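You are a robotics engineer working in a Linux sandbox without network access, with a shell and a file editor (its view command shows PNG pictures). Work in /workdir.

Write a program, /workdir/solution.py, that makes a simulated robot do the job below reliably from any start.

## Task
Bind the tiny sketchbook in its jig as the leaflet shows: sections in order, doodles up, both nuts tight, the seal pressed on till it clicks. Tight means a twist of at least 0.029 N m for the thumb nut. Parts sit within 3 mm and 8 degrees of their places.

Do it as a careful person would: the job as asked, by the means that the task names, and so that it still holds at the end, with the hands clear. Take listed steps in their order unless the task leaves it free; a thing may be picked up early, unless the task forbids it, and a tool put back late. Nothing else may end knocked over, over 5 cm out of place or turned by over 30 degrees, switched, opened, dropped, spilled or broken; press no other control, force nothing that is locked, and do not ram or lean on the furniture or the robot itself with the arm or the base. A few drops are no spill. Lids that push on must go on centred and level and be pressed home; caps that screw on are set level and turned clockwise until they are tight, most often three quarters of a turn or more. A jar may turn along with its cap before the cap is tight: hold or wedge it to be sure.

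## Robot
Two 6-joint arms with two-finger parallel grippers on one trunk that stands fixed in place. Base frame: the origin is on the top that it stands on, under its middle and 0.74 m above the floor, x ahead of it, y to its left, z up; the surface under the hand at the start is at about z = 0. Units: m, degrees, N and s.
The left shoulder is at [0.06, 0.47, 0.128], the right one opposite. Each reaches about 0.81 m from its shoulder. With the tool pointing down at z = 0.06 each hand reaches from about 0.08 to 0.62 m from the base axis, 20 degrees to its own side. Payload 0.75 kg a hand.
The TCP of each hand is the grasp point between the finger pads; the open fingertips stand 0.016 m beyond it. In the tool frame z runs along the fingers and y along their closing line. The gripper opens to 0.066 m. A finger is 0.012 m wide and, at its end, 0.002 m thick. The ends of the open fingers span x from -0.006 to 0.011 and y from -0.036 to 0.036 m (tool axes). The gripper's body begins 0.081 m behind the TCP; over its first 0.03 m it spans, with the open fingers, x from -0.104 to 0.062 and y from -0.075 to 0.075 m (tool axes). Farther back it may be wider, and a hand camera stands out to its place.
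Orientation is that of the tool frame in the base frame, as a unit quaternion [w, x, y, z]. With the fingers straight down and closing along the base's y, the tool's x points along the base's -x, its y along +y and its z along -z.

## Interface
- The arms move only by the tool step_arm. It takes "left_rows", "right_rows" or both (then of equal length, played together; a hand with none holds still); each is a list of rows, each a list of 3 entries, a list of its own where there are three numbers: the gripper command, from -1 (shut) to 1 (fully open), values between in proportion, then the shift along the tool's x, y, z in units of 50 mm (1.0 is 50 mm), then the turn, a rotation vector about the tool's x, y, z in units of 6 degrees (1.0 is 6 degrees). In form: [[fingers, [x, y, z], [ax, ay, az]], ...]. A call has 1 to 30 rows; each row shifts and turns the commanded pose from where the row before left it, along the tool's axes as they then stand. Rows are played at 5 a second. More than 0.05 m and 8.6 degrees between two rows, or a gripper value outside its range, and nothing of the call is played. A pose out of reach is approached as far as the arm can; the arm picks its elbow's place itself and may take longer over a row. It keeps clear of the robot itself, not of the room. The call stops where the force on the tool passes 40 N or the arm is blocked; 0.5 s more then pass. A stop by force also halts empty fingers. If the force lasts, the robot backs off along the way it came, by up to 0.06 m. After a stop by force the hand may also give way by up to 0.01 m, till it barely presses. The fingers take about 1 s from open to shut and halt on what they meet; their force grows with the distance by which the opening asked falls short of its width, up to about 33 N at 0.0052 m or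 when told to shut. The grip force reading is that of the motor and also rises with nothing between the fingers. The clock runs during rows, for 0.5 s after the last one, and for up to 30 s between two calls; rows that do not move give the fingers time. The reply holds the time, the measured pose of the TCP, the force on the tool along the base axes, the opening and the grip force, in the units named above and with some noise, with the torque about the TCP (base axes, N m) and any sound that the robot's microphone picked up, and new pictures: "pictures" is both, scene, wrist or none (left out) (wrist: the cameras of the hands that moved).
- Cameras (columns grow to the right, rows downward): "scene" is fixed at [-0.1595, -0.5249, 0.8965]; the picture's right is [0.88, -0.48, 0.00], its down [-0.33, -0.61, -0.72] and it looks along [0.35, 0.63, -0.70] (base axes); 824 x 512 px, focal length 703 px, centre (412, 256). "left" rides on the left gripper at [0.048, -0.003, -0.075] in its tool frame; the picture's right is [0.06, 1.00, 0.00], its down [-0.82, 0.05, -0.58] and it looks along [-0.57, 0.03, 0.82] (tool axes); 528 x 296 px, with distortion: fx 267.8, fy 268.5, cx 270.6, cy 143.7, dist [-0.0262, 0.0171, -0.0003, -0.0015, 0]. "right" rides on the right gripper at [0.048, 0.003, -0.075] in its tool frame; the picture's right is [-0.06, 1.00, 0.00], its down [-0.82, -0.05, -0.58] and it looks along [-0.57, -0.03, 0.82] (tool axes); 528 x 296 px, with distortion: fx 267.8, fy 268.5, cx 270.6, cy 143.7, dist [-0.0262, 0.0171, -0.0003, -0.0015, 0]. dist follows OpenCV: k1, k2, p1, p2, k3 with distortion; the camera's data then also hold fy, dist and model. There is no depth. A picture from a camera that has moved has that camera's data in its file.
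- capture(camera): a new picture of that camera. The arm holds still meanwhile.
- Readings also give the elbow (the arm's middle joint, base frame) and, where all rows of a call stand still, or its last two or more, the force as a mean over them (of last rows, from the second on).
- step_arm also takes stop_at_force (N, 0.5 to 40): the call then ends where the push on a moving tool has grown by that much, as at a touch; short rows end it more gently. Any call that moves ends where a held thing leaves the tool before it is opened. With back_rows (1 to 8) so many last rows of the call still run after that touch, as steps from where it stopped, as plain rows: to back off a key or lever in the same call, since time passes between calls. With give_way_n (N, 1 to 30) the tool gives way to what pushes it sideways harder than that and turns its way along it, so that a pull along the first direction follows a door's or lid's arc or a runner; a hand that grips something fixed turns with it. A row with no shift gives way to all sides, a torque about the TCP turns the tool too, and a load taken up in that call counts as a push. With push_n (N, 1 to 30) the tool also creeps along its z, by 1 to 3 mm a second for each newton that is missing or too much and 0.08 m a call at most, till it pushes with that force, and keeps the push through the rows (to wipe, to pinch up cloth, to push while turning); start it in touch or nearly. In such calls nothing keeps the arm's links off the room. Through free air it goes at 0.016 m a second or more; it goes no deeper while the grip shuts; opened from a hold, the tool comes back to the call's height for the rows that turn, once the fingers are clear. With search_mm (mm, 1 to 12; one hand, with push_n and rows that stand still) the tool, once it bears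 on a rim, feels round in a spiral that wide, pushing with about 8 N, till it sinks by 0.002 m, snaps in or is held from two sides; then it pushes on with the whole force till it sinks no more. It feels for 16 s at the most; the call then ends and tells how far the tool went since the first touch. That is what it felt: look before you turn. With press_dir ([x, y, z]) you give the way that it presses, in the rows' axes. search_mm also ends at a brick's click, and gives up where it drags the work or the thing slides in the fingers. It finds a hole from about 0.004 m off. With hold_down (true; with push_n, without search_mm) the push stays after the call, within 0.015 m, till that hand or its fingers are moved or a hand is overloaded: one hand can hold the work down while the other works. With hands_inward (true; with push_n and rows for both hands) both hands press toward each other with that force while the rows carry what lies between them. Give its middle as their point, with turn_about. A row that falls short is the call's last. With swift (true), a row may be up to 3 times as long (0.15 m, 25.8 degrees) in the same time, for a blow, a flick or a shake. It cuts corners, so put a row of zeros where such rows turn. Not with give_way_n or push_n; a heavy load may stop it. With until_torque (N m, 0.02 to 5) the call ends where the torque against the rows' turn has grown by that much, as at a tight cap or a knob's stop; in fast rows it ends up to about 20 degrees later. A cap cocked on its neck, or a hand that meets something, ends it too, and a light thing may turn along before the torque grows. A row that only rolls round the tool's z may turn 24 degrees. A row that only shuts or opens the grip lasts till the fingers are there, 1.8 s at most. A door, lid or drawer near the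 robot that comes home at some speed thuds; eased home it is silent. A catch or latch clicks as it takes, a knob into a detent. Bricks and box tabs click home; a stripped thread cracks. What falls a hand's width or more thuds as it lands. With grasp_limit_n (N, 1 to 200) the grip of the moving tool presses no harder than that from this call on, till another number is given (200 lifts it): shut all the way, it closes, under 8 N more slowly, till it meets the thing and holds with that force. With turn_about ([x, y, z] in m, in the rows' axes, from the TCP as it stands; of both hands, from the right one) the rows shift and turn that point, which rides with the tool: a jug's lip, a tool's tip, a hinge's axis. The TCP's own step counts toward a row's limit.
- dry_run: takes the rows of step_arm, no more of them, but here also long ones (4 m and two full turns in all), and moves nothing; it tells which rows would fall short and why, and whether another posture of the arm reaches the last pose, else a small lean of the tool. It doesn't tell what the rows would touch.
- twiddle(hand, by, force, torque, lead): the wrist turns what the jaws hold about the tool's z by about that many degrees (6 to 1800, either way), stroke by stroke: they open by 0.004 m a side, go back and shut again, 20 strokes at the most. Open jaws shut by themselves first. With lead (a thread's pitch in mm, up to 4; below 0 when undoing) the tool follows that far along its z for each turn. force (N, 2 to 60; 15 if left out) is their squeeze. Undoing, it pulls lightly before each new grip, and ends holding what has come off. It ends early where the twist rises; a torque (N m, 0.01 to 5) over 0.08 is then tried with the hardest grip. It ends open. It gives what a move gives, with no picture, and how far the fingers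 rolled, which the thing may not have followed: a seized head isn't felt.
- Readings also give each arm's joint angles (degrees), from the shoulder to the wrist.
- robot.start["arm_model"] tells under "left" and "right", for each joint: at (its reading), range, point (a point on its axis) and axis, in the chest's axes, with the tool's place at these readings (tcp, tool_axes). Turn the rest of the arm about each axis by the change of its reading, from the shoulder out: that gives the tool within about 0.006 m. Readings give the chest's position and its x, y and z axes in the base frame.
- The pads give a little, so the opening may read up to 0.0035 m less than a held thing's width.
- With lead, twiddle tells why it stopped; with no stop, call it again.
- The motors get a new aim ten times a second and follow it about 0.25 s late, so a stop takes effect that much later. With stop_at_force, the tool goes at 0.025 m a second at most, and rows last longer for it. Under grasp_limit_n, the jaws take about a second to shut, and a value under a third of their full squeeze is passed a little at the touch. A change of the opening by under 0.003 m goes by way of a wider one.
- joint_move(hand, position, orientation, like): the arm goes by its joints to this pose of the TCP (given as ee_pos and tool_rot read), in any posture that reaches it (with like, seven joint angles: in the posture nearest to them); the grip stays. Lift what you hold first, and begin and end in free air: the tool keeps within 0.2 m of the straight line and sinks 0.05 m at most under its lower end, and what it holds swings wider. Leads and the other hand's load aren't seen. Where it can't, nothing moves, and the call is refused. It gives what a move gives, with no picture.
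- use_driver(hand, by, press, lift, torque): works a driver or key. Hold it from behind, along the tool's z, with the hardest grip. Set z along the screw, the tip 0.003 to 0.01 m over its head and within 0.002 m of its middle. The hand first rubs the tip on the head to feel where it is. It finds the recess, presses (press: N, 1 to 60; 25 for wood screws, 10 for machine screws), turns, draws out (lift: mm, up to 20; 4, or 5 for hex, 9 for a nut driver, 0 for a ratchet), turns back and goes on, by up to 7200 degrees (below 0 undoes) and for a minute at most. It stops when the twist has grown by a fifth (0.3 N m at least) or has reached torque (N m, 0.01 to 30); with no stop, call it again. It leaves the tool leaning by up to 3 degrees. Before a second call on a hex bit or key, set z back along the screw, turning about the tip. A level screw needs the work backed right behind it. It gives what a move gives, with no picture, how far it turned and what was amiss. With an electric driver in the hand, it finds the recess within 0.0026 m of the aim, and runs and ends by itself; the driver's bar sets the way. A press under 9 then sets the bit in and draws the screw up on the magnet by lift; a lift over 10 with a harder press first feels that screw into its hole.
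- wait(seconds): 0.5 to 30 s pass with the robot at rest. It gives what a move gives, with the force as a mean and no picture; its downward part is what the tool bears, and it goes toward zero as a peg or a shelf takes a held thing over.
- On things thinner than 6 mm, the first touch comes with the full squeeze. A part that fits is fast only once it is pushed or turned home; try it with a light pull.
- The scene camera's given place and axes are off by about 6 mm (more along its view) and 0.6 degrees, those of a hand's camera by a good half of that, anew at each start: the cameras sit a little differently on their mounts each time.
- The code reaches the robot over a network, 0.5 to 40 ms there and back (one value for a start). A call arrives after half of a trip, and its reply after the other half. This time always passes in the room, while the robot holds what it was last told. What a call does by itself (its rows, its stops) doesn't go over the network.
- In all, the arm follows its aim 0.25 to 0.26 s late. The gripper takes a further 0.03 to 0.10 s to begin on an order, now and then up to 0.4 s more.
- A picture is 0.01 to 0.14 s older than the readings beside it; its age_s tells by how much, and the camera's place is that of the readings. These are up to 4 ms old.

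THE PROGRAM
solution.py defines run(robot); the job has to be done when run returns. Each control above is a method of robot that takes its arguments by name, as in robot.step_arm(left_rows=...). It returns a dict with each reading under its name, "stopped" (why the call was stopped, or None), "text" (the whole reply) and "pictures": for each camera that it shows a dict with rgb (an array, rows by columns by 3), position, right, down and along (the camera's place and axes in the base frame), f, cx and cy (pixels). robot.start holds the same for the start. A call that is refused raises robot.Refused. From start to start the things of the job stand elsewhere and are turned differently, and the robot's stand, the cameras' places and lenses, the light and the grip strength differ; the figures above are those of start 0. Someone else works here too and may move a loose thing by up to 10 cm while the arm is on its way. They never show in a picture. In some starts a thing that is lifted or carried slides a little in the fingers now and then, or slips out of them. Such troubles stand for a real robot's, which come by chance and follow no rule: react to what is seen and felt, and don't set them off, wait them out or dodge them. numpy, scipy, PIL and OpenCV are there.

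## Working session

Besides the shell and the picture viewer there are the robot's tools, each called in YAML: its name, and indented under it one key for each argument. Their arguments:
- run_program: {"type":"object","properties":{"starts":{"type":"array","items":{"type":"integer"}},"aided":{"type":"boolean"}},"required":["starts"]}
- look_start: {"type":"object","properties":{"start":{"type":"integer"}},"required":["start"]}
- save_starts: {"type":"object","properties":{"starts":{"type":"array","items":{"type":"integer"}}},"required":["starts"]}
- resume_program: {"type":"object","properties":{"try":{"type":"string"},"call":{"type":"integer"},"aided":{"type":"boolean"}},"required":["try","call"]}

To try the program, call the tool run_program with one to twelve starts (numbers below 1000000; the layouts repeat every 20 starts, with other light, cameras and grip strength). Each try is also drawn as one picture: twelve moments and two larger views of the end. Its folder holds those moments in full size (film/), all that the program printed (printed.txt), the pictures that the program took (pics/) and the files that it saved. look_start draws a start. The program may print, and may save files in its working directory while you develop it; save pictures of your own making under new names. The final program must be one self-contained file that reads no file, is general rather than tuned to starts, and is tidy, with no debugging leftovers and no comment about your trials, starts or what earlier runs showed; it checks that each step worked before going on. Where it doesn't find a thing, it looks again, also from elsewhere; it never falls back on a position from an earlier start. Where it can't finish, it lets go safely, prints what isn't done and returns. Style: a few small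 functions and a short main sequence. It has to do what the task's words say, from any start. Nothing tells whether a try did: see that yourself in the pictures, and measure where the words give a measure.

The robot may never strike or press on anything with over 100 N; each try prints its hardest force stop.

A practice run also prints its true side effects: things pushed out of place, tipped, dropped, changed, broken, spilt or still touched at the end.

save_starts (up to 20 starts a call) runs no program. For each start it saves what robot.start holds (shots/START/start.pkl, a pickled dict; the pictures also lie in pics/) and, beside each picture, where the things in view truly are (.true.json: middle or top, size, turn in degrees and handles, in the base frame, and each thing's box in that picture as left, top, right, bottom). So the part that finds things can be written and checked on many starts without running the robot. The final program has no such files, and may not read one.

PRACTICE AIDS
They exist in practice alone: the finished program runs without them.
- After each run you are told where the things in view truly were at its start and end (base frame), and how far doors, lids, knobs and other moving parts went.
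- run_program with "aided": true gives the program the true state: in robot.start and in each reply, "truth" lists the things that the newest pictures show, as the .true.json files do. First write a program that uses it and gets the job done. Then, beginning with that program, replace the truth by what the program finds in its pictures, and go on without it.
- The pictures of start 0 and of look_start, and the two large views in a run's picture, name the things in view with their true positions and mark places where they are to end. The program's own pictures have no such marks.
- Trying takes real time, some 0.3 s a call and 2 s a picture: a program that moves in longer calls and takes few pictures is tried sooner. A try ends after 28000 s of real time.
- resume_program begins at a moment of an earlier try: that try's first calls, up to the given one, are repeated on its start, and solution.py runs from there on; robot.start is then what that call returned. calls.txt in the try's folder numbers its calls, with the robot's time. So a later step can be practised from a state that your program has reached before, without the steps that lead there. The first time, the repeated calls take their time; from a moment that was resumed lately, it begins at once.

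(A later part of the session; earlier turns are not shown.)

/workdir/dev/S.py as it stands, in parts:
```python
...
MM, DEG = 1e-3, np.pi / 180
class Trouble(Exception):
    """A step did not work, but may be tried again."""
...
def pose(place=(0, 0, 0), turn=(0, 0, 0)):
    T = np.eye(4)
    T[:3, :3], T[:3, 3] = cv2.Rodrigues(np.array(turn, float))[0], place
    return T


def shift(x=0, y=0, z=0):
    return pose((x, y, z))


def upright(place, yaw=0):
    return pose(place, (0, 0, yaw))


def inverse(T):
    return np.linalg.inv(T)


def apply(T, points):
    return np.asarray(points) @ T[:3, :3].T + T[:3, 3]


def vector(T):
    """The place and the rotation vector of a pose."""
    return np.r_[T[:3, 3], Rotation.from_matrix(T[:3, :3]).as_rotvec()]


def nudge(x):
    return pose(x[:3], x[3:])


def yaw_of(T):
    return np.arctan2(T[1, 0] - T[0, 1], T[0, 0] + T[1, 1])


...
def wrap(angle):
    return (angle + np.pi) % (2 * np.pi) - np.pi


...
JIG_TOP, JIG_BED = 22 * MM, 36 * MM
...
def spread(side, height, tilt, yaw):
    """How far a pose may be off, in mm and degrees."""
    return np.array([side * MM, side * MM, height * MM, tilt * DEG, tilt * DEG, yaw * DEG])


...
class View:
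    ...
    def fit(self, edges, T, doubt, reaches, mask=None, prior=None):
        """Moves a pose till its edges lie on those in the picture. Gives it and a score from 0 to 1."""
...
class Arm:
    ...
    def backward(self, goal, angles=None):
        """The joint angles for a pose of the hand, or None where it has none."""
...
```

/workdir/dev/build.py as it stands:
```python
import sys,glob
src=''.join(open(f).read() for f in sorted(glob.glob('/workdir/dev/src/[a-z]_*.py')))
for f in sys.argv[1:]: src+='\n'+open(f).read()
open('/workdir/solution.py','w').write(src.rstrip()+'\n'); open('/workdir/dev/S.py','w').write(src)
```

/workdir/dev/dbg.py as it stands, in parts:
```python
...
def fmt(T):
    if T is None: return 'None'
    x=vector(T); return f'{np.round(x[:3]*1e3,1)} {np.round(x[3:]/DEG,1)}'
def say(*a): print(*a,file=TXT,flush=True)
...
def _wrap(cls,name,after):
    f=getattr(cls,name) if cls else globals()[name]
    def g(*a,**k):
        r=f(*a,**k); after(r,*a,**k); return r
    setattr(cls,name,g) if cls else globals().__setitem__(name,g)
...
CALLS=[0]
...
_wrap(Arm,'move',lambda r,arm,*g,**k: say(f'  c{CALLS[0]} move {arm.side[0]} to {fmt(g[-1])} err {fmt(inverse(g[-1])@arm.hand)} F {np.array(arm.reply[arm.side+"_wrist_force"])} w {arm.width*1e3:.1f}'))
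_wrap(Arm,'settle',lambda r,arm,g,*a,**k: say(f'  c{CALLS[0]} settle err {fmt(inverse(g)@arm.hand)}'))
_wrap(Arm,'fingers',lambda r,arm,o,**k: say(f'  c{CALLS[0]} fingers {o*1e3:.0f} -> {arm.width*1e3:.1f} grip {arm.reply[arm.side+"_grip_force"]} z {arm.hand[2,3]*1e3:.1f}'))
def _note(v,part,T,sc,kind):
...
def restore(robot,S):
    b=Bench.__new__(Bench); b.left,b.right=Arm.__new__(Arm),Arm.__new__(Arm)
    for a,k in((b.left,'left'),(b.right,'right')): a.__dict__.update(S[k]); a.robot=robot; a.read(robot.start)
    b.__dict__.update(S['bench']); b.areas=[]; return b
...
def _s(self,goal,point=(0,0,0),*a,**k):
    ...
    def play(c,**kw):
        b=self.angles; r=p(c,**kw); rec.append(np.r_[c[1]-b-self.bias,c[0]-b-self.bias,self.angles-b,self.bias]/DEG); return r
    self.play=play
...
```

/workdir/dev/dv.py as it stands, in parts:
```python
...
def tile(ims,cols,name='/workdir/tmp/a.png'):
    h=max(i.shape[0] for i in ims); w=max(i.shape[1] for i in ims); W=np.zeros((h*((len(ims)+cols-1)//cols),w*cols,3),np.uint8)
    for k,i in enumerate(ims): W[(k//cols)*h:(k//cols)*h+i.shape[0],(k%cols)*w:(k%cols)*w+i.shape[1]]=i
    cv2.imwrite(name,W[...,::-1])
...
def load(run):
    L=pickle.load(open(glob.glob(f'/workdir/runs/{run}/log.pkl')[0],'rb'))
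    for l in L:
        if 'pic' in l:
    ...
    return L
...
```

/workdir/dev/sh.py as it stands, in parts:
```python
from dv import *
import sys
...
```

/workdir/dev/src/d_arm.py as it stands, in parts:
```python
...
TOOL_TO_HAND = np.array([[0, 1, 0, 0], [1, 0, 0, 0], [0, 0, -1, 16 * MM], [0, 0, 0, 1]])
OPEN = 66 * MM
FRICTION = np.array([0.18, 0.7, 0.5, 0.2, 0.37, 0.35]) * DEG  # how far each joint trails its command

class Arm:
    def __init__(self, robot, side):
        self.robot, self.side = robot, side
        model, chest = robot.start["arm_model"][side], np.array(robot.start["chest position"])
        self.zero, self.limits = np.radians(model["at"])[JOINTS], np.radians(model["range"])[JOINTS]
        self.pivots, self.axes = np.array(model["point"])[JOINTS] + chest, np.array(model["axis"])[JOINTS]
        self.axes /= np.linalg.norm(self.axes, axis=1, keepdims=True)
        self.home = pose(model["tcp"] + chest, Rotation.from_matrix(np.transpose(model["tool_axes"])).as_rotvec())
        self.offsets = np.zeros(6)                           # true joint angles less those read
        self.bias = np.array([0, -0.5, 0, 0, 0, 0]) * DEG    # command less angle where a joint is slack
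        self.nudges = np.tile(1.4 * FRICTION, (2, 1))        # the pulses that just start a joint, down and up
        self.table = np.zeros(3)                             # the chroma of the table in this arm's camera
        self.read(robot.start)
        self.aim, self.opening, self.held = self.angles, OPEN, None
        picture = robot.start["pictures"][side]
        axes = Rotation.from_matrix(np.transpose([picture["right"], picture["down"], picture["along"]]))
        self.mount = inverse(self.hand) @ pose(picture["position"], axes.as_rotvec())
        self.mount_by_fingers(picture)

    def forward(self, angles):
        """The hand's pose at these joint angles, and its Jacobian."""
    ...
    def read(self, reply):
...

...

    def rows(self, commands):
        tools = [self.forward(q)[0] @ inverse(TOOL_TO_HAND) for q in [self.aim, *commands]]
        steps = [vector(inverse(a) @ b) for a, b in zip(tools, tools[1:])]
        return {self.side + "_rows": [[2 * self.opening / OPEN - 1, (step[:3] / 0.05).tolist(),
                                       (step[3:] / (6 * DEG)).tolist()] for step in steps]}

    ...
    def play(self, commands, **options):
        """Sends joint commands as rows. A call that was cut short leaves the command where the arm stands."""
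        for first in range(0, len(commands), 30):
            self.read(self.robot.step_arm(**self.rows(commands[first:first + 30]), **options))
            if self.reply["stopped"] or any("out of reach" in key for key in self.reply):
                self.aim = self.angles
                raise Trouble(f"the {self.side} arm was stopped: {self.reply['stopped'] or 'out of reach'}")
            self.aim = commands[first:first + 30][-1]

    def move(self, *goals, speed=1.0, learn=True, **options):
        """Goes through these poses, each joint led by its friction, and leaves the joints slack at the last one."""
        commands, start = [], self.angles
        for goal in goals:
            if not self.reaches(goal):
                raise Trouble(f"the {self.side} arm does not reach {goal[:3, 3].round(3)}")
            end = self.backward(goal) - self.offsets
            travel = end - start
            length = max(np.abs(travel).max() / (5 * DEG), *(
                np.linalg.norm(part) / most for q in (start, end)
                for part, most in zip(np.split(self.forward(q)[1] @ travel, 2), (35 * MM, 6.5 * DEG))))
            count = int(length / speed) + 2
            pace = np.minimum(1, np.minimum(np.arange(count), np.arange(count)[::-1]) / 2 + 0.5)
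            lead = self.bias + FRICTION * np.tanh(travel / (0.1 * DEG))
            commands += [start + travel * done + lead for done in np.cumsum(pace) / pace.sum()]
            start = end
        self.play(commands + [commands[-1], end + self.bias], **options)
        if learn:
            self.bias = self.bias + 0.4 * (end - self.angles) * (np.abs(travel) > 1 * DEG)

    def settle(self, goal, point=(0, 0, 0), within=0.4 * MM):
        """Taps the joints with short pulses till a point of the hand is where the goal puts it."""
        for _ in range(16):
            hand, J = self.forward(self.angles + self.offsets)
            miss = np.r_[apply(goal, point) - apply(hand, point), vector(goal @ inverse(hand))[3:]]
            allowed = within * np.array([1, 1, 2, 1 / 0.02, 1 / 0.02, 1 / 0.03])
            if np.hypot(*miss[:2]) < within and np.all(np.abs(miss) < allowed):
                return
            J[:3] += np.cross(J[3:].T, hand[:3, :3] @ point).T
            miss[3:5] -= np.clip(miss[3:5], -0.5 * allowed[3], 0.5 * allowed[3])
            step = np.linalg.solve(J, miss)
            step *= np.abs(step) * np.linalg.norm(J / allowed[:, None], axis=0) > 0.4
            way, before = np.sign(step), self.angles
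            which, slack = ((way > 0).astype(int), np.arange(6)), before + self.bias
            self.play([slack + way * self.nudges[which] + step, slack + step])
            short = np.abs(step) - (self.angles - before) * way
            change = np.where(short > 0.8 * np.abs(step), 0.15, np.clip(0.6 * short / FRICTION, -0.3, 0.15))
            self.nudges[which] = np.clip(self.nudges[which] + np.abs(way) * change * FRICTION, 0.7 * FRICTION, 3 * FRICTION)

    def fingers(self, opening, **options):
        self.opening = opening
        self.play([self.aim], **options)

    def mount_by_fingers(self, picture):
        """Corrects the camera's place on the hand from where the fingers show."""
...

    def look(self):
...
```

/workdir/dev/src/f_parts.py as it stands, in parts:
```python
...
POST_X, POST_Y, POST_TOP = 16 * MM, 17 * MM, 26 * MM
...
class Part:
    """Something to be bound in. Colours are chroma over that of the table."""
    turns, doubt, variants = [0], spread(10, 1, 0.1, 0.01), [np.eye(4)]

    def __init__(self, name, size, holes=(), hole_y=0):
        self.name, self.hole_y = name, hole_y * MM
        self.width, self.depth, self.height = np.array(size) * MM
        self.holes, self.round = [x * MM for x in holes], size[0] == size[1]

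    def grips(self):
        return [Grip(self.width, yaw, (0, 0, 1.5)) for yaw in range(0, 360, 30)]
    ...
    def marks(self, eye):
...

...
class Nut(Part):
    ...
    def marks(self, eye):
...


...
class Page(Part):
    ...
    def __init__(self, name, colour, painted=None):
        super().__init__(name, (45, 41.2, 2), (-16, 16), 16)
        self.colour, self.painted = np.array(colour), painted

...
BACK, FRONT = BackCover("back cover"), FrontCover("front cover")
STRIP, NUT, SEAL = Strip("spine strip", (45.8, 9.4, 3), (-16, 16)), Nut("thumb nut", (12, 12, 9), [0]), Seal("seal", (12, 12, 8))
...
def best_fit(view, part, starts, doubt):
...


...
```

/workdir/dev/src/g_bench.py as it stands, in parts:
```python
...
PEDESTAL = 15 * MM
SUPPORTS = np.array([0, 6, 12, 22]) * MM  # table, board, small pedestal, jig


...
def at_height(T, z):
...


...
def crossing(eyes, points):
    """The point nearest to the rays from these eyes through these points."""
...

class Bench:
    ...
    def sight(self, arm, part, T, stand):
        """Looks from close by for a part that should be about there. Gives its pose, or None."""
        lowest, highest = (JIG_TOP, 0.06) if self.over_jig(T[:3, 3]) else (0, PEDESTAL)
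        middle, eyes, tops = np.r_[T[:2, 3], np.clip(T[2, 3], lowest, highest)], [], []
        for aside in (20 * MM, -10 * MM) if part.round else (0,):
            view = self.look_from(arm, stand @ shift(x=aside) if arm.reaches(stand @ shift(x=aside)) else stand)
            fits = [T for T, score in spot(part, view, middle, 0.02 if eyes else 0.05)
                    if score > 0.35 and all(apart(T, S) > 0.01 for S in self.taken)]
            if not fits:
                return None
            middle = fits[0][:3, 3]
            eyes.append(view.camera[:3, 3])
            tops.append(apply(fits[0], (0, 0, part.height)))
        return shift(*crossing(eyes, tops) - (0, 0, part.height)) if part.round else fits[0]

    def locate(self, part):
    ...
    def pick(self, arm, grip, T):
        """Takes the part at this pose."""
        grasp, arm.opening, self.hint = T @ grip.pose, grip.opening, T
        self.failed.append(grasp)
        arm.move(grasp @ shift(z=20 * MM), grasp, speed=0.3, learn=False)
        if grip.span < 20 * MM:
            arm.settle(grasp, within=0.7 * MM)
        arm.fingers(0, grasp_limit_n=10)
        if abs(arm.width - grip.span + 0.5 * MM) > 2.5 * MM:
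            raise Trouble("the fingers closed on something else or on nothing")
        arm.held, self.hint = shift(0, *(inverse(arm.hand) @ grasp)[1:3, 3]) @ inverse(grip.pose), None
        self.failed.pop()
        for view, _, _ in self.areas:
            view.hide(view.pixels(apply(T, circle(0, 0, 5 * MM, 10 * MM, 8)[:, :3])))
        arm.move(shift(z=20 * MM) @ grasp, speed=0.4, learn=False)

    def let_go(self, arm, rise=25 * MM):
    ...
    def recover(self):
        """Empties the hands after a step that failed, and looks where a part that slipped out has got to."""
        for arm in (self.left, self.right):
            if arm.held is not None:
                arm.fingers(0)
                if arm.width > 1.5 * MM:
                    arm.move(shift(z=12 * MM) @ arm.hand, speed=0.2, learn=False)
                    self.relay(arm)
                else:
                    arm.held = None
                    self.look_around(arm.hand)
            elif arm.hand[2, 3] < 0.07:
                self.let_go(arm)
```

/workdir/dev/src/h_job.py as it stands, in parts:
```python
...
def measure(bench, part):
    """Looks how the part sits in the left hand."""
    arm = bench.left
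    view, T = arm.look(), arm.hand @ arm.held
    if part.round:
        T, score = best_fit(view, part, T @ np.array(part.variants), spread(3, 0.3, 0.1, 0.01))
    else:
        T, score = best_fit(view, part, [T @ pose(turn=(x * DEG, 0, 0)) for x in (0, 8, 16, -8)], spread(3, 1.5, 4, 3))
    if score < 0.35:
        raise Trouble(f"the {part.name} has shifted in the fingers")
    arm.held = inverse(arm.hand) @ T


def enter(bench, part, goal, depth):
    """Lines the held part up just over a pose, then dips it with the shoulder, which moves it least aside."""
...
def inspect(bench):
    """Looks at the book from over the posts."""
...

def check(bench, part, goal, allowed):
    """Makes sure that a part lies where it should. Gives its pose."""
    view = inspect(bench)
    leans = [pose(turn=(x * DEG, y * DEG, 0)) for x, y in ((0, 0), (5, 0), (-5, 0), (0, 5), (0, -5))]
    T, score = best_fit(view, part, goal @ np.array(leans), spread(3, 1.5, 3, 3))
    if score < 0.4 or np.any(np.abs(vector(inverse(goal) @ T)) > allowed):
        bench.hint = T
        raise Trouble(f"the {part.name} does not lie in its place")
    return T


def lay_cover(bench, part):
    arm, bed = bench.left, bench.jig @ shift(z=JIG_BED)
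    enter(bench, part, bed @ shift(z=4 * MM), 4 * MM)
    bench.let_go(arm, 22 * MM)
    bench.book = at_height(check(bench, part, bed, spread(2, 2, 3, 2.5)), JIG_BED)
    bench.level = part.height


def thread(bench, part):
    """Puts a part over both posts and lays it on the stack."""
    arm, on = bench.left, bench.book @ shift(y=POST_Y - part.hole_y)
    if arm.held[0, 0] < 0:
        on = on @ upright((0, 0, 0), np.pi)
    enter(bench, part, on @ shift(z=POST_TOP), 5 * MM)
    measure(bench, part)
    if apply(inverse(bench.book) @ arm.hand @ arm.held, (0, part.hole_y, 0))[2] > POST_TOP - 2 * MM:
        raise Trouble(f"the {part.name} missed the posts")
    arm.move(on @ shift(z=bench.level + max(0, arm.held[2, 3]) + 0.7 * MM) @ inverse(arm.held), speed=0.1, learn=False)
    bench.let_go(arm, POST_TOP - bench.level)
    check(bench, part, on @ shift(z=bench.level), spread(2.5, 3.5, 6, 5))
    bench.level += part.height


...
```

View /workdir/tmp/a.png

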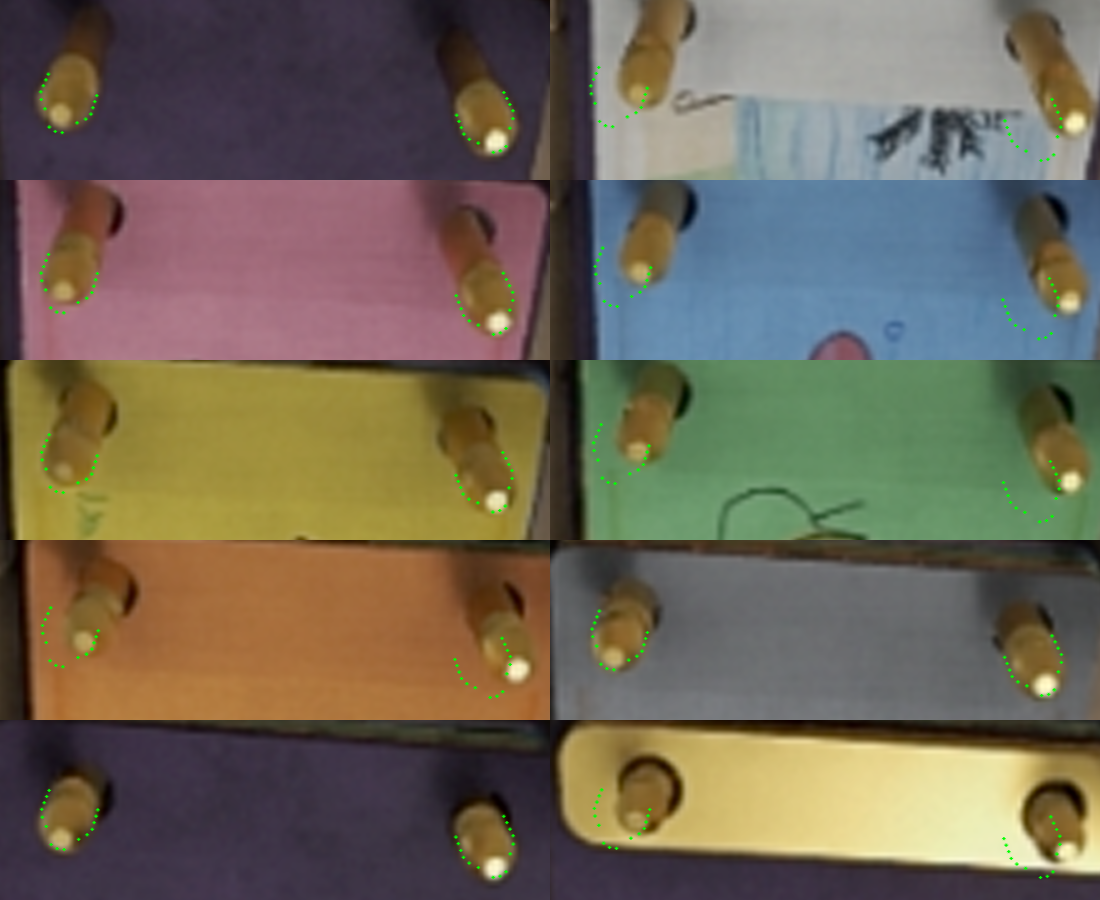

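```bash
cd /workdir/dev && python - <<'E'
p='src/d_arm.py'; s=open(p).read()
s=s.replace("FRICTION = np.array([0.18, 0.7, 0.5, 0.2, 0.37, 0.35]) * DEG","FRICTION = np.array([0.16, 0.66, 0.48, 0.16, 0.28, 0.24]) * DEG")
s=s.replace("        self.bias = np.array([0, -0.5, 0, 0, 0, 0]) * DEG    # command less angle where a joint is slack\n",
"        self.sag = np.array([[0, -0.75, -0.4, 0, 0, -0.1], [0, -0.37, 0, 0, 0, 0]]) * DEG  # and its growth with reach\n")
s=s.replace("        self.mount_by_fingers(picture)\n","        self.mount_by_fingers(picture)\n        self.resync()\n",1)
s=s.replace('''    def rows(self, commands):''','''    def load(self, angles):
        return np.array([1, (np.linalg.norm((self.forward(angles)[0][:3, 3] - self.pivots[0])[:2]) - 0.35) / 0.1])

    def slack(self, angles):
        """The command that just holds the joints at these angles."""
        return angles + self.load(angles) @ self.sag

    def resync(self):
        """Gives the arm an absolute command where it stands, since rows only tell how the command changes."""
        aim = self.slack(self.angles)
        tool = self.forward(aim)[0] @ inverse(TOOL_TO_HAND)
        self.read(self.robot.joint_move(hand=self.side, position=tool[:3, 3].tolist(),
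                                        orientation=np.roll(Rotation.from_matrix(tool[:3, :3]).as_quat(), 1).tolist(),
                                        like=self.reply[self.side + "_joint angles"]))
        self.aim, self.synced = aim, True

    def rows(self, commands):''')
s=s.replace("                self.aim = self.angles\n                raise","                self.aim, self.synced = self.angles, False\n                raise")
s=s.replace('''            lead = self.bias + FRICTION * np.tanh(travel / (0.1 * DEG))
            commands += [start + travel * done + lead for done in np.cumsum(pace) / pace.sum()]
''','''            lead = FRICTION * np.tanh(travel / (0.1 * DEG))
            commands += [self.slack(start + travel * done) + lead for done in np.cumsum(pace) / pace.sum()]
''')
s=s.replace('''commands + [commands[-1], end + self.bias], **options)
        if learn:
            self.bias = self.bias + 0.4 * (end - self.angles) * (np.abs(travel) > 1 * DEG)
''','''commands + [commands[-1], self.slack(end)], **options)
        if not self.synced and self.hand[2, 3] > 25 * MM:
            self.resync()
        elif learn:
            self.sag += np.outer(self.load(end) * (0.2, 0.06), (end - self.angles) * (np.abs(travel) > 1 * DEG))
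''')
a=s.index("    def settle("); b=s.index("    def fingers(")
s=s[:a]+'''    def settle(self, goal, point=(0, 0, 0), within=0.4 * MM):
        """Taps the joints with short pulses till a point of the hand is where the goal puts it."""
        tapped, wrist = [0, 1, 2, 5], self.aim[3:5]
        for _ in range(16):
            hand, J = self.forward(self.angles + self.offsets)
            miss, twist = apply(goal, point) - apply(hand, point), wrap(yaw_of(goal) - yaw_of(hand))
            if np.hypot(*miss[:2]) < within and abs(miss[2]) < 2 * within and abs(twist) < within / (30 * MM):
                return
            J = np.vstack([J[:3] + np.cross(J[3:].T, hand[:3, :3] @ point).T, 20 * MM * J[5]])[:, tapped]
            step = np.zeros(6)
            step[tapped] = np.linalg.solve(J, np.r_[miss, 20 * MM * twist])
            step[tapped] *= np.abs(step[tapped]) * np.linalg.norm(J, axis=0) > 0.45 * within
            way, before, hold = np.sign(step), self.angles, self.slack(self.angles + step)
            which, hold[3:5] = ((way > 0).astype(int), np.arange(6)), wrist
            self.play([hold + way * self.nudges[which], hold])
            short = np.abs(step) - (self.angles - before) * way
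            change = np.where(short > 0.8 * np.abs(step), 0.15, np.clip(0.6 * short / FRICTION, -0.3, 0.15))
            self.nudges[which] += np.abs(way) * change * FRICTION
            self.nudges = np.clip(self.nudges, 0.7 * FRICTION, 3 * FRICTION)

'''+s[b:]
s=s.replace("self.aim, self.opening, self.held = self.angles, OPEN, None","self.opening, self.held, self.span = OPEN, None, 0")
open(p,'w').write(s)

p='src/g_bench.py'; s=open(p).read()
s=s.replace("        self.failed.pop()\n","        arm.span = arm.width\n        self.failed.pop()\n")
s=s.replace("                if arm.width > 1.5 * MM:\n","                if abs(arm.width - arm.span) < 1.5 * MM:\n")
s=s.replace("                arm.fingers(0)\n                if","                arm.play([arm.aim] * 5)\n                if")
s=s.replace("SUPPORTS = np.array([0, 6, 12, 22]) * MM  # table, board, small pedestal, jig\n","")
s=s.replace("        return shift(*crossing(eyes, tops) - (0, 0, part.height)) if part.round else fits[0]\n",
"        if part.round:\n            x, y, top = crossing(eyes, tops)\n            return shift(x, y, max(0, top - part.height))\n        return fits[0]\n")
open(p,'w').write(s)

p='src/f_parts.py'; s=open(p).read()
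s=s.replace("(45, 41.2, 2)","(45, 41.2, 1.6)").replace("turns, doubt, variants = [0], spread(10, 1, 0.1, 0.01), [np.eye(4)]","turns, doubt, variants = [0], spread(10, 6, 0.1, 0.01), [np.eye(4)]")
open(p,'w').write(s)

p='src/h_job.py'; s=open(p).read()
a=s.index("def check("); b=s.index("def thread(")
s=s[:a]+'''def check(bench, part, goal, allowed):
    """Makes sure that a part lies where it should, and takes note of where the posts stand."""
    view = inspect(bench)
    leans = [pose(turn=(x * DEG, y * DEG, 0)) for x, y in ((0, 0), (5, 0), (-5, 0), (0, 5), (0, -5))]
    T, score = best_fit(view, part, goal @ np.array(leans), spread(3, 1.5, 3, 3))
    if score < 0.4 or np.any(np.abs(vector(inverse(goal) @ T)) > allowed):
        bench.hint = T
        raise Trouble(f"the {part.name} does not lie in its place")
    if part is BACK:
        bench.book = best_fit(view, part, [at_height(T, JIG_BED)], spread(2, 0.1, 0.1, 2))[0]
    posts = BACK.marks(apply(inverse(bench.book), view.camera[:3, 3]))
    T, score = view.fit(posts, bench.book, spread(2, 0.1, 0.1, 2), (3, 2, 1.5))
    if score > 0.7:
        bench.book = bench.book @ nudge(0.5 * vector(inverse(bench.book) @ T))
    bench.level += part.height


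def lay_cover(bench, part):
    bed = bench.jig @ shift(z=JIG_BED)
    enter(bench, part, bed @ shift(z=4 * MM), 4 * MM)
    bench.let_go(bench.left, 22 * MM)
    check(bench, part, bed, spread(2, 2.5, 3, 2.5))


'''+s[b:]
s=s.replace("spread(2.5, 3.5, 6, 5))\n    bench.level += part.height\n","spread(2.5, 3.5, 6, 5))\n")
open(p,'w').write(s)
p='dbg.py'; s=open(p).read()
s=s.replace("np.r_[c[1]-b-self.bias,c[0]-b-self.bias,self.angles-b,self.bias]","np.r_[c[1]-self.slack(b),c[0]-self.slack(b),self.angles-b,self.sag.ravel()]")
s=s.replace("_wrap(Arm,'settle',lambda r,arm,g,*a,**k: say(f'  c{CALLS[0]} settle err {fmt(inverse(g)@arm.hand)}'))","_wrap(Arm,'settle',lambda r,arm,g,*a,**k: say(f'  c{CALLS[0]} settle err {fmt(inverse(g)@arm.hand)}'))\n_wrap(None,'check',lambda r,b,*a: say('  book',fmt(b.book)))")
s+='''
def tell(r,arm=None):
    t=[l for l in r['text'].split('\\n') if not l.startswith(('right_','chest','left_elbow','left_joint','left_tool','left_ee'))]
    say('   REPLY',' | '.join(t), fmt(arm.hand) if arm else '')
'''
open(p,'w').write(s)
E
cat > mk.py <<'E'
# mk.py RUN STATE script  -> builds a resume program
import sys,base64,subprocess
run,st,x=sys.argv[1:4]
open('/workdir/dev/_st.py','w').write("import base64\nSTATE=pickle.loads(base64.b64decode(%r))\n"%base64.b64encode(open(f'/workdir/runs/{run}/{st}.pkl','rb').read()).decode())
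subprocess.run(['python','build.py','dbg.py','_st.py',x],cwd='/workdir/dev')
E
cat > x5.py <<'E'
def go(robot):
    b=restore(robot,STATE); L=b.left
    for a in (b.left,b.right): a.sag=np.array([[0, -0.75, -0.4, 0, 0, -0.1], [0, -0.37, 0, 0, 0, 0]]) * DEG; a.nudges=np.tile(1.4*FRICTION,(2,1)); a.synced=False
    L.resync(); L.span=L.width
    b.book=upright((0.3114,0.2031,JIG_BED),1.6*DEG); b.level=18.2*MM
    post=b.book@shift(POST_X,POST_Y,POST_TOP)
    enter(b,NUT,post,3*MM); tell(L.reply,L); measure(b,NUT)
    say('nut',fmt(inverse(post)@L.hand@L.held))
    r=robot.step_arm(left_rows=[[-1,[0,0,0],[0,0,0]]]*6,push_n=3); L.read(r); tell(r,L)
    say('nut',fmt(inverse(post)@L.hand@L.held))
    def pic():
        r=robot.step_arm(left_rows=[[2*L.opening/OPEN-1,[0,0,0],[0,0,0]]],pictures='wrist'); L.read(r); L.aim=L.angles; return L.look()
    pic()
    for k in range(4):
        r=robot.twiddle(hand='left',by=360,force=10,torque=0.04,lead=0.7); L.read(r); tell(r,L)
        L.opening=L.width; pic()
E
python mk.py 014_start0 nut x5.py; python -c "import S"
```

```text
(no output)
```

resume_program:
  try: "014_start0"
  call: 335

```text
start 0: the program ran to its end; ended at 840 s after 22 calls; force stops 0; side effects: none; picture: runs/016_start0/film.png
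truly, at the start (base frame, m): back cover middle [0.174, 0.239, 0.013], turned -176.0 degrees; page section middle [0.355, 0.429, 0.016], turned -86.0 degrees; page section middle [0.247, -0.146, 0.016], turned -95.0 degrees; page section middle [0.266, 0.501, 0.016], turned -86.0 degrees; page section middle [0.253, -0.068, 0.016], turned -95.0 degrees; page section middle [0.361, 0.351, 0.016], turned -86.0 degrees; page section middle [0.277, 0.345, 0.016], turned -86.0 degrees; page section middle [0.259, 0.01, 0.016], turned -95.0 degrees; front cover middle [0.343, 0.003, 0.018], turned -95.0 degrees; spine strip middle [0.331, -0.152, 0.017], turned -95.0 degrees; thumb nut middle [0.413, -0.021, 0.017], turned -95.0 degrees; thumb nut middle [0.409, -0.08, 0.017], turned -95.0 degrees; round seal middle [0.404, -0.14, 0.016], turned -95.0 degrees; yellow t-shirt middle [0.311, -0.379, 0.037], its own corners (two of the hem, then the upper outer ends) [[0.23, -0.334, 0.002], [0.398, -0.31, 0.012], [0.376, -0.364, 0.001], [0.276, -0.38, 0.001]], the middle of its top edge [0.398, -0.439, 0.006], 19% lying open; binding parts board middle [0.345, 0.428, 0.008], turned -86.0 degrees; binding jig middle [0.31, 0.2, 0.02], turned -90.0 degrees
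truly, at the end (base frame, m): back cover middle [0.311, 0.2, 0.049], turned -90.0 degrees; page section middle [0.311, 0.2, 0.039], turned -90.0 degrees; page section middle [0.311, 0.2, 0.04], turned -90.0 degrees; page section middle [0.311, 0.2, 0.042], turned -90.0 degrees; page section middle [0.31, 0.2, 0.044], turned -90.0 degrees; page section middle [0.311, 0.2, 0.045], turned -90.0 degrees; front cover middle [0.31, 0.2, 0.052], turned -90.0 degrees; spine strip middle [0.31, 0.216, 0.053], turned 90.0 degrees; thumb nut middle [0.327, 0.216, 0.063], turned -63.0 degrees; thumb nut middle [0.122, 0.114, 0.005], turned -98.0 degrees; binding jig middle [0.31, 0.2, 0.02], turned -90.0 degrees; yellow t-shirt middle [0.311, -0.379, 0.037], its own corners (two of the hem, then the upper outer ends) [[0.23, -0.334, 0.002], [0.398, -0.31, 0.012], [0.376, -0.364, 0.001], [0.276, -0.38, 0.001]], the middle of its top edge [0.398, -0.439, 0.006], 19% lying open; binding parts board middle [0.327, -0.074, 0.008], turned -95.0 degrees; binding parts board middle [0.345, 0.428, 0.008], turned -86.0 degrees; binding leaflet middle [0.62, 0.204, 0.133], turned -92.0 degrees
```

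```bash
cd /workdir; cut -c1-620 runs/016_start0/log.txt; cat runs/016_start0/calls.txt | tail -24; cd dev; python sh.py 016_start0 "[0,1,2,3,4,6]" "size=400,cols=3,box=(264,140,70)"
```

```text
  c2 move l to [326.8 220.8  73.8] [0.  0.  1.6] err [ 0.6  0.3 -0.5] [-0.1 -0.  -0.3] F [ 3.6 -3.7  0.6] w 11.2
#0 look left measure/enter/go/run thumb nut t=662
  fit thumb nut [327.4 220.7  71.6] [-0.1 -0.   1.3] score 0.56
  in hand [-0.1 -0.3 -1.8] [-0. -0.  0.]
  c4 move l to [327.3 220.5  66.3] [-0.3 -0.3  1.6] err [-0.3  0.4 -1.2] [ 0.2  0.1 -0.1] F [ 4.2 -3.8 -0.4] w 11.2
  c5 settle err [-0.   0.2 -0.1] [ 0.1 -0.1  0.1]
  c6 move l to [326.5 221.4  60.8] [0.4 0.2 1.7] err [0.1 0.4 1.1] [-0.  -0.1  0. ] F [ 1.6 -0.9 -0.3] w 11.2
   REPLY time: 666.0 | left_wrist_force: [1.6, -0.9, -0.3] | left_wrist_torque: [0.18, 0.11, -0.02] | left_grip_width: 0.0112 | left_grip_force: 11.1 | left joints allow a turn about the tool's z of: [130.0, -220.0] [326.6 221.8  61.9] [0.4 0.2 1.7]
#1 look left measure/go/run/<module> thumb nut t=667
  fit thumb nut [326.7 221.   60.1] [0.2 0.  1.7] score 0.53
  in hand [-0.2 -0.2 -1.8] [-0. -0.  0.]
nut [-0.2  0.5 -1.9] [0.2 0.  0.1]
   REPLY time: 668.6 | left_wrist_force: [1.6, -1.4, 4.5] | left_mean force: [2.26, -2.27, 3.66] | left_wrist_torque: [0.17, 0.29, -0.01] | left_grip_width: 0.0112 | left_grip_force: 11.0 | left joints allow a turn about the tool's z of: [130.0, -220.0] [327.9 219.5  58.7] [-0.2 -0.4  1.6]
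nut [ 0.8 -1.3 -5.2] [-0.2 -0.4 -0. ]
#2 look left pic/go/run/<module>/_run_code  t=670
   REPLY time: 741.6 | left_wrist_force: [1.1, 2.7, 1.4] | left_mean force: [1.81, 1.11, 1.86] | left_wrist_torque: [-0.19, -0.12, -0.01] | left_grip_width: 0.0655 | left_grip_force: 0.1 | fingers rolled: 226.0 | strokes: 4 [332.8 221.8  55.2] [   2.2    1.5 -129.4]
#3 look left pic/go/run/<module>/_run_code  t=743
  STOP left the twist at the wrist rose to the torque asked for [329.4 212.3  54.1] [ 1.5 -0.  15.2] []
   REPLY time: 807.7 | left_wrist_force: [-2.2, 1.2, -0.4] | left_mean force: [-2.08, 1.51, 0.17] | left_wrist_torque: [0.12, 0.01, -0.05] | left_grip_width: 0.0658 | left_grip_force: 0.1 | fingers rolled: 34.0 | strokes: 2 | stopped: the twist at the wrist rose to the torque asked for [329.4 212.3  54.1] [ 1.5 -0.  15.2]
#4 look left pic/go/run/<module>/_run_code  t=809
  STOP left the twist at the wrist rose to the torque asked for [328.2 212.1  54.3] [ 1.6  0.4 -3.8] []
   REPLY time: 824.5 | left_wrist_force: [1.0, -1.1, 1.0] | left_mean force: [0.46, -1.11, 0.59] | left_wrist_torque: [0.23, 0.05, 0.0] | left_grip_width: 0.0187 | left_grip_force: 0.1 | fingers rolled: 20.0 | strokes: 2 | stopped: the twist at the wrist rose to the torque asked for [328.2 212.1  54.3] [ 1.6  0.4 -3.8]
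#5 look left pic/go/run/<module>/_run_code  t=826
  STOP left the twist at the wrist rose to the torque asked for [325.5 213.9  54.5] [  1.5   1.9 -39.4] []
   REPLY time: 838.7 | left_wrist_force: [0.6, -1.2, 0.3] | left_mean force: [0.51, -0.96, 0.31] | left_wrist_torque: [0.13, -0.06, -0.05] | left_grip_width: 0.0187 | left_grip_force: 0.1 | fingers rolled: 24.0 | strokes: 2 | stopped: the twist at the wrist rose to the torque asked for [325.5 213.9  54.5] [  1.5   1.9 -39.4]
#6 look left pic/go/run/<module>/_run_code  t=840
334 658.1 s step_arm
335 658.8 s step_arm
336 659.6 s joint_move
337 660.9 s step_arm
338 661.6 s step_arm
339 663.4 s step_arm
340 664.3 s step_arm
341 666.0 s step_arm
342 666.8 s step_arm
343 668.6 s step_arm
344 669.3 s step_arm
345 670.0 s step_arm
346 741.6 s twiddle
347 742.3 s step_arm
348 743.1 s step_arm
349 807.7 s twiddle
350 808.5 s step_arm
351 809.2 s step_arm
352 824.5 s twiddle
353 825.2 s step_arm
354 825.9 s step_arm
355 838.7 s twiddle
356 839.4 s step_arm
357 840.1 s step_arm
```

View /workdir/tmp/a.png

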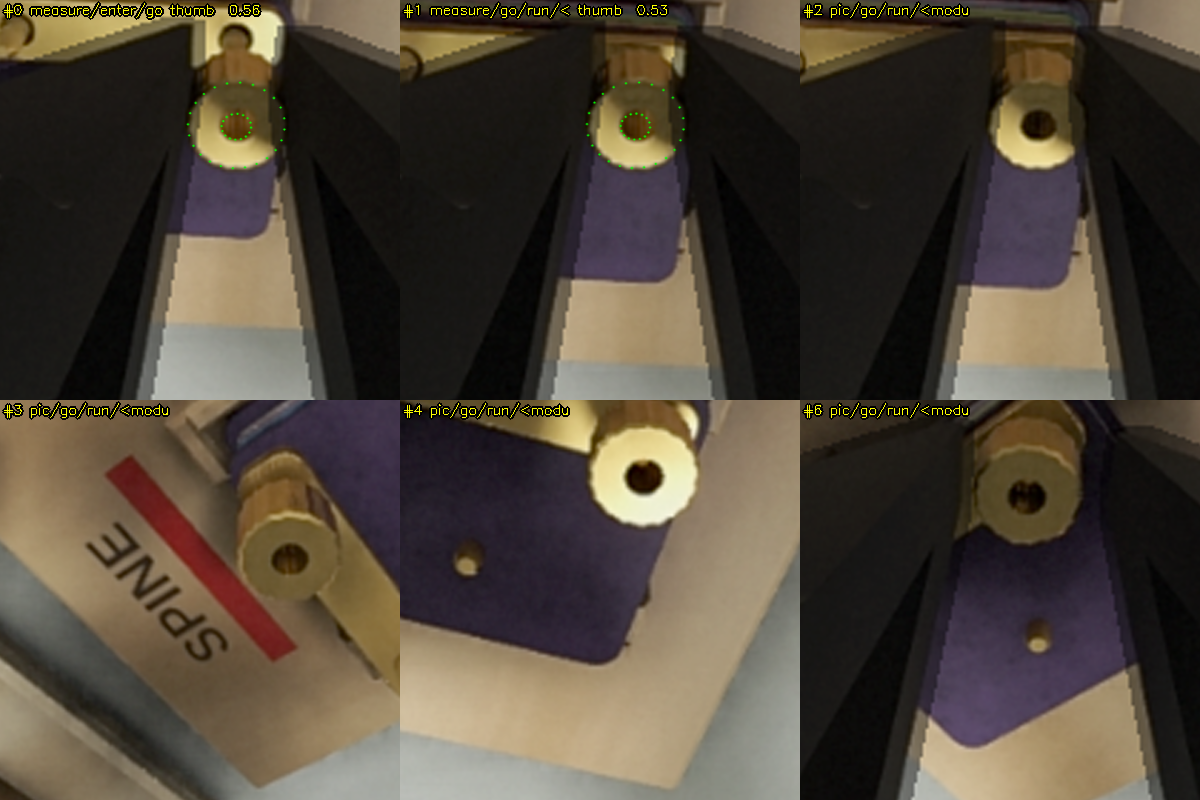

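```bash
cd /workdir/dev && cat > x5.py <<'E'
def truth(L,name='nut'):
    return [(np.round(np.array(t.get('middle',[0,0,0]))*1e3,1).tolist(),{k:v for k,v in t.items() if k not in('name','middle','size','box')}) for t in L.reply.get('truth',[]) if name in t['name'] and t['middle'][2]>0.04]
def roll(L,angle,pace=23.5*DEG,**o):
    n=int(abs(angle)/pace)+1
    L.read(L.robot.step_arm(left_rows=[[2*L.opening/OPEN-1,[0,0,0],[0,0,angle/n/(6*DEG)]]]*n,**o))
    if L.reply['stopped']: L.aim,L.synced=L.angles,False
    else: L.aim=L.backward(L.forward(L.aim)[0]@pose(turn=(0,0,-angle)),L.angles)
    say('  roll',round(angle/DEG),fmt(L.hand),'lag',(L.aim-L.angles)/DEG,'F',L.reply['left_wrist_force'],'M',L.reply['left_wrist_torque'],'w',L.width,'t',L.reply['time'])
def go(robot):
    b=restore(robot,STATE); L=b.left
    for a in (b.left,b.right): a.sag=np.array([[0, -0.75, -0.4, 0, 0, -0.1], [0, -0.37, 0, 0, 0, 0]]) * DEG; a.nudges=np.tile(1.4*FRICTION,(2,1)); a.synced=False
    L.resync(); L.span=L.width
    b.book=upright((0.3114,0.2031,JIG_BED),1.6*DEG); b.level=18.2*MM
    post=b.book@shift(POST_X,POST_Y,POST_TOP)
    def pic():
        v=L.look(); say('   TRUTH',truth(L)); return v
    enter(b,NUT,post,4*MM); pic()
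    def press(d):
        up=np.eye(6)[1]/L.forward(L.angles)[1][2,1]
        L.play([L.slack(L.angles)-d*up-np.sign(up)*FRICTION]*2); say('  press',fmt(L.hand),L.reply['left_wrist_force'])
    press(1.5*MM); pic()
    sgn=np.sign(L.forward(L.angles)[1][5,5]); say('j6',L.angles[5]/DEG,sgn)
    roll(L,120*DEG,12*DEG); pic()
    for k in range(9):
        L.play([L.slack(L.angles)]); L.fingers(20*MM)
        if not L.synced: L.resync()
        roll(L,-(abs(L.angles[5])+165*DEG))
        v=pic(); z=[t[0][2] for t in truth(L)]; z=(z[0]*MM if z else L.hand[2,3]+2*MM)
        goal=upright((post[0,3],post[1,3],z-2*MM),yaw_of(L.hand)); L.settle(goal,within=0.6*MM)
        L.fingers(0,grasp_limit_n=10); press(1.5*MM)
        roll(L,330*DEG,15*DEG,until_torque=0.05); pic()
        if L.reply['stopped']: break
E
python mk.py 014_start0 nut x5.py; python -c "import S"
```

```text
(no output)
```

resume_program:
  try: "014_start0"
  call: 335
  aided: true

```text
start 0: the program ran to its end; ended at 668 s after 8 calls; force stops 0; side effects: bind nut0 is still touched; picture: runs/017_start0/film.png
truly, at the start (base frame, m): back cover middle [0.174, 0.239, 0.013], turned -176.0 degrees; page section middle [0.355, 0.429, 0.016], turned -86.0 degrees; page section middle [0.247, -0.146, 0.016], turned -95.0 degrees; page section middle [0.266, 0.501, 0.016], turned -86.0 degrees; page section middle [0.253, -0.068, 0.016], turned -95.0 degrees; page section middle [0.361, 0.351, 0.016], turned -86.0 degrees; page section middle [0.277, 0.345, 0.016], turned -86.0 degrees; page section middle [0.259, 0.01, 0.016], turned -95.0 degrees; front cover middle [0.343, 0.003, 0.018], turned -95.0 degrees; spine strip middle [0.331, -0.152, 0.017], turned -95.0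 degrees; thumb nut middle [0.413, -0.021, 0.017], turned -95.0 degrees; thumb nut middle [0.409, -0.08, 0.017], turned -95.0 degrees; round seal middle [0.404, -0.14, 0.016], turned -95.0 degrees; yellow t-shirt middle [0.311, -0.379, 0.037], its own corners (two of the hem, then the upper outer ends) [[0.23, -0.334, 0.002], [0.398, -0.31, 0.012], [0.376, -0.364, 0.001], [0.276, -0.38, 0.001]], the middle of its top edge [0.398, -0.439, 0.006], 19% lying open; binding parts board middle [0.345, 0.428, 0.008], turned -86.0 degrees; binding jig middle [0.31, 0.2, 0.02], turned -90.0 degrees
truly, at the end (base frame, m): back cover middle [0.31, 0.2, 0.049], turned -90.0 degrees; page section middle [0.311, 0.201, 0.039], turned -90.0 degrees; page section middle [0.311, 0.201, 0.04], turned -89.0 degrees; page section middle [0.311, 0.201, 0.042], turned -89.0 degrees; page section middle [0.31, 0.201, 0.044], turned -90.0 degrees; page section middle [0.311, 0.201, 0.045], turned -90.0 degrees; page section middle [0.31, 0.201, 0.047], turned -90.0 degrees; front cover middle [0.311, 0.2, 0.052], turned -90.0 degrees; spine strip middle [0.31, 0.217, 0.053], turned 91.0 degrees; thumb nut middle [0.325, 0.218, 0.066], turned -94.0 degrees; thumb nut middle [0.122, 0.114, 0.005], turned -98.0 degrees; binding jig middle [0.31, 0.2, 0.02], turned -90.0 degrees; yellow t-shirt middle [0.311, -0.379, 0.037], its own corners (two of the hem, then the upper outer ends) [[0.23, -0.334, 0.002], [0.398, -0.31, 0.012], [0.376, -0.364, 0.001], [0.276, -0.38, 0.001]], the middle of its top edge [0.398, -0.439, 0.006], 19% lying open; binding parts board middle [0.327, -0.074, 0.008], turned -95.0 degrees; binding parts board middle [0.345, 0.428, 0.008], turned -86.0 degrees; binding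 leaflet middle [0.62, 0.204, 0.133], turned -92.0 degrees
END KeyError('middle')
```

```bash
cd /workdir; head -9 runs/017_start0/log.txt | cut -c1-200; python -c "
import pickle
L=pickle.load(open('runs/017_start0/log.pkl','rb'))
for t in L[-1]['truth']:
    if 'page' not in t['name']: print(t)
"
```

```text
  c2 move l to [326.8 220.8  73.8] [0.  0.  1.6] err [ 0.4  0.2 -0.5] [-0.1 -0.  -0.3] F [ 4.8 -3.3 -0.2] w 11.2
#0 look left measure/enter/go/run thumb nut t=662
  fit thumb nut [327.2 220.5  71.6] [-0.1 -0.   1.3] score 0.60
  in hand [-0.2 -0.3 -1.8] [-0. -0.  0.]
  c4 move l to [327.4 220.5  66.3] [-0.3 -0.3  1.6] err [-0.2  0.3 -1.3] [ 0.1  0.2 -0.1] F [ 4.1 -3.9  0.2] w 11.2
  c6 settle err [-0.1 -0.3  0. ] [-0.1 -0.1 -0.1]
  c7 move l to [326.5 221.   59.9] [0.3 0.4 1.5] err [-0.1 -0.3  1.2] [-0.1 -0.1  0. ] F [ 0.7 -1.6  1.1] w 11.2
#1 look left pic/go/run/<module>/_run_code  t=668
Traceback (most recent call last):
{'name': 'back cover', 'centre': [0.31, 0.2, 0.049], 'size': [0.044, 0.05, 0.026], 'yaw': -90.0, 'tilt': 0, 'foot_top_z': [0.036, 0.062]}
{'name': 'front cover', 'centre': [0.311, 0.2, 0.052], 'size': [0.044, 0.05, 0.006], 'yaw': -90.0, 'tilt': 0, 'foot_top_z': [0.049, 0.055]}
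{'name': 'spine strip', 'centre': [0.31, 0.217, 0.053], 'size': [0.01, 0.046, 0.003], 'yaw': 91.0, 'tilt': 0, 'foot_top_z': [0.051, 0.054]}
{'name': 'thumb nut', 'centre': [0.325, 0.218, 0.066], 'size': [0.012, 0.012, 0.009], 'yaw': -94.0, 'tilt': 1, 'foot_top_z': [0.061, 0.07]}
{'name': 'thumb nut', 'centre': [0.122, 0.114, 0.005], 'size': [0.012, 0.012, 0.009], 'yaw': -98.0, 'tilt': 0, 'foot_top_z': [0.0, 0.009]}
{'name': 'binding jig', 'centre': [0.31, 0.2, 0.02], 'size': [0.14, 0.11, 0.04], 'yaw': -90.0, 'tilt': 0, 'foot_top_z': [0.0, 0.04]}
{'name': 'yellow t-shirt', 'centre': [0.311, -0.379, 0.037], 'corners': [[0.204, -0.332, 0.012], [0.24, -0.419, 0.034], [0.389, -0.464, 0.002], [0.398, -0.31, 0.012]], 'top_z': 0.114, 'own_corners': [[0.23, -0.334, 0.002], [0.398, -0.31, 0.012], [0.376, -0.364, 0.001], [0.276, -0.38, 0.001]], 'lies_open': 0.19, 'neck': [0.398, -0.439, 0.006]}
{'name': 'binding parts board', 'centre': [0.327, -0.074, 0.008], 'size': [0.25, 0.24, 0.015], 'yaw': -95.0, 'tilt': 0, 'foot_top_z': [0.0, 0.015]}
{'name': 'binding parts board', 'centre': [0.345, 0.428, 0.008], 'size': [0.25, 0.24, 0.015], 'yaw': -86.0, 'tilt': 0, 'foot_top_z': [0.0, 0.015]}
{'name': 'binding leaflet', 'centre': [0.62, 0.204, 0.133], 'size': [0.42, 0.193, 0.265], 'yaw': -92.0, 'tilt': 0, 'foot_top_z': [0.0, 0.265]}
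```

```bash
cd /workdir/dev && python - <<'E'
s=open('x5.py').read()
a=s.index("def truth"); b=s.index("def roll")
s=s[:a]+'''def truth(L,name='nut'):
    return [(np.round(np.array(t['centre'])*1e3).tolist(),t['yaw'],t['tilt'],t['foot_top_z']) for t in L.reply.get('truth',[]) if name in t['name'] and t['centre'][2]>0.04]
'''+s[b:]
s=s.replace("    enter(b,NUT,post,4*MM); pic()\n","""    L.held=shift(0,0.6*MM,0)
    enter(b,NUT,post@shift(1.5*MM,0,0),1*MM); pic()
    r=robot.step_arm(left_rows=[[-1,[0,0,0],[0,0,0]]]*3,push_n=5,search_mm=3); L.read(r); tell(r,L)
    L.aim=L.angles; L.resync(); pic()
""").replace("say('   TRUTH',truth(L))","say('   TRUTH',truth(L),truth(L,'back'),fmt(L.hand))").replace("z=(z[0]*MM if z else L.hand[2,3]+2*MM)","z=(z[0]*MM if z else L.hand[2,3]+2*MM)")
open('x5.py','w').write(s)
E
python mk.py 014_start0 nut x5.py; python -c "import S"
```

```text
(no output)
```

resume_program:
  try: "014_start0"
  call: 335
  aided: true

```text
start 0: the program ran to its end; ended at 845 s after 119 calls; force stops 0; side effects: none; picture: runs/018_start0/film.png
truly, at the start (base frame, m): back cover middle [0.174, 0.239, 0.013], turned -176.0 degrees; page section middle [0.355, 0.429, 0.016], turned -86.0 degrees; page section middle [0.247, -0.146, 0.016], turned -95.0 degrees; page section middle [0.266, 0.501, 0.016], turned -86.0 degrees; page section middle [0.253, -0.068, 0.016], turned -95.0 degrees; page section middle [0.361, 0.351, 0.016], turned -86.0 degrees; page section middle [0.277, 0.345, 0.016], turned -86.0 degrees; page section middle [0.259, 0.01, 0.016], turned -95.0 degrees; front cover middle [0.343, 0.003, 0.018], turned -95.0 degrees; spine strip middle [0.331, -0.152, 0.017], turned -95.0 degrees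; thumb nut middle [0.413, -0.021, 0.017], turned -95.0 degrees; thumb nut middle [0.409, -0.08, 0.017], turned -95.0 degrees; round seal middle [0.404, -0.14, 0.016], turned -95.0 degrees; yellow t-shirt middle [0.311, -0.379, 0.037], its own corners (two of the hem, then the upper outer ends) [[0.23, -0.334, 0.002], [0.398, -0.31, 0.012], [0.376, -0.364, 0.001], [0.276, -0.38, 0.001]], the middle of its top edge [0.398, -0.439, 0.006], 19% lying open; binding parts board middle [0.345, 0.428, 0.008], turned -86.0 degrees; binding jig middle [0.31, 0.2, 0.02], turned -90.0 degrees
truly, at the end (base frame, m): back cover middle [0.323, 0.18, 0.049], turned -92.0 degrees; page section middle [0.323, 0.18, 0.042], turned -91.0 degrees; front cover middle [0.324, 0.18, 0.052], turned -91.0 degrees; spine strip middle [0.323, 0.196, 0.053], turned 89.0 degrees; thumb nut middle [0.34, 0.196, 0.063], turned 106.0 degrees; thumb nut middle [0.122, 0.114, 0.005], turned -98.0 degrees; binding jig middle [0.323, 0.18, 0.02], turned -92.0 degrees; yellow t-shirt middle [0.311, -0.379, 0.037], its own corners (two of the hem, then the upper outer ends) [[0.23, -0.334, 0.002], [0.398, -0.31, 0.012], [0.376, -0.364, 0.001], [0.276, -0.38, 0.001]], the middle of its top edge [0.398, -0.439, 0.006], 19% lying open; binding parts board middle [0.327, -0.074, 0.008], turned -95.0 degrees; binding parts board middle [0.345, 0.428, 0.008], turned -86.0 degrees; binding leaflet middle [0.62, 0.204, 0.133], turned -92.0 degrees
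```

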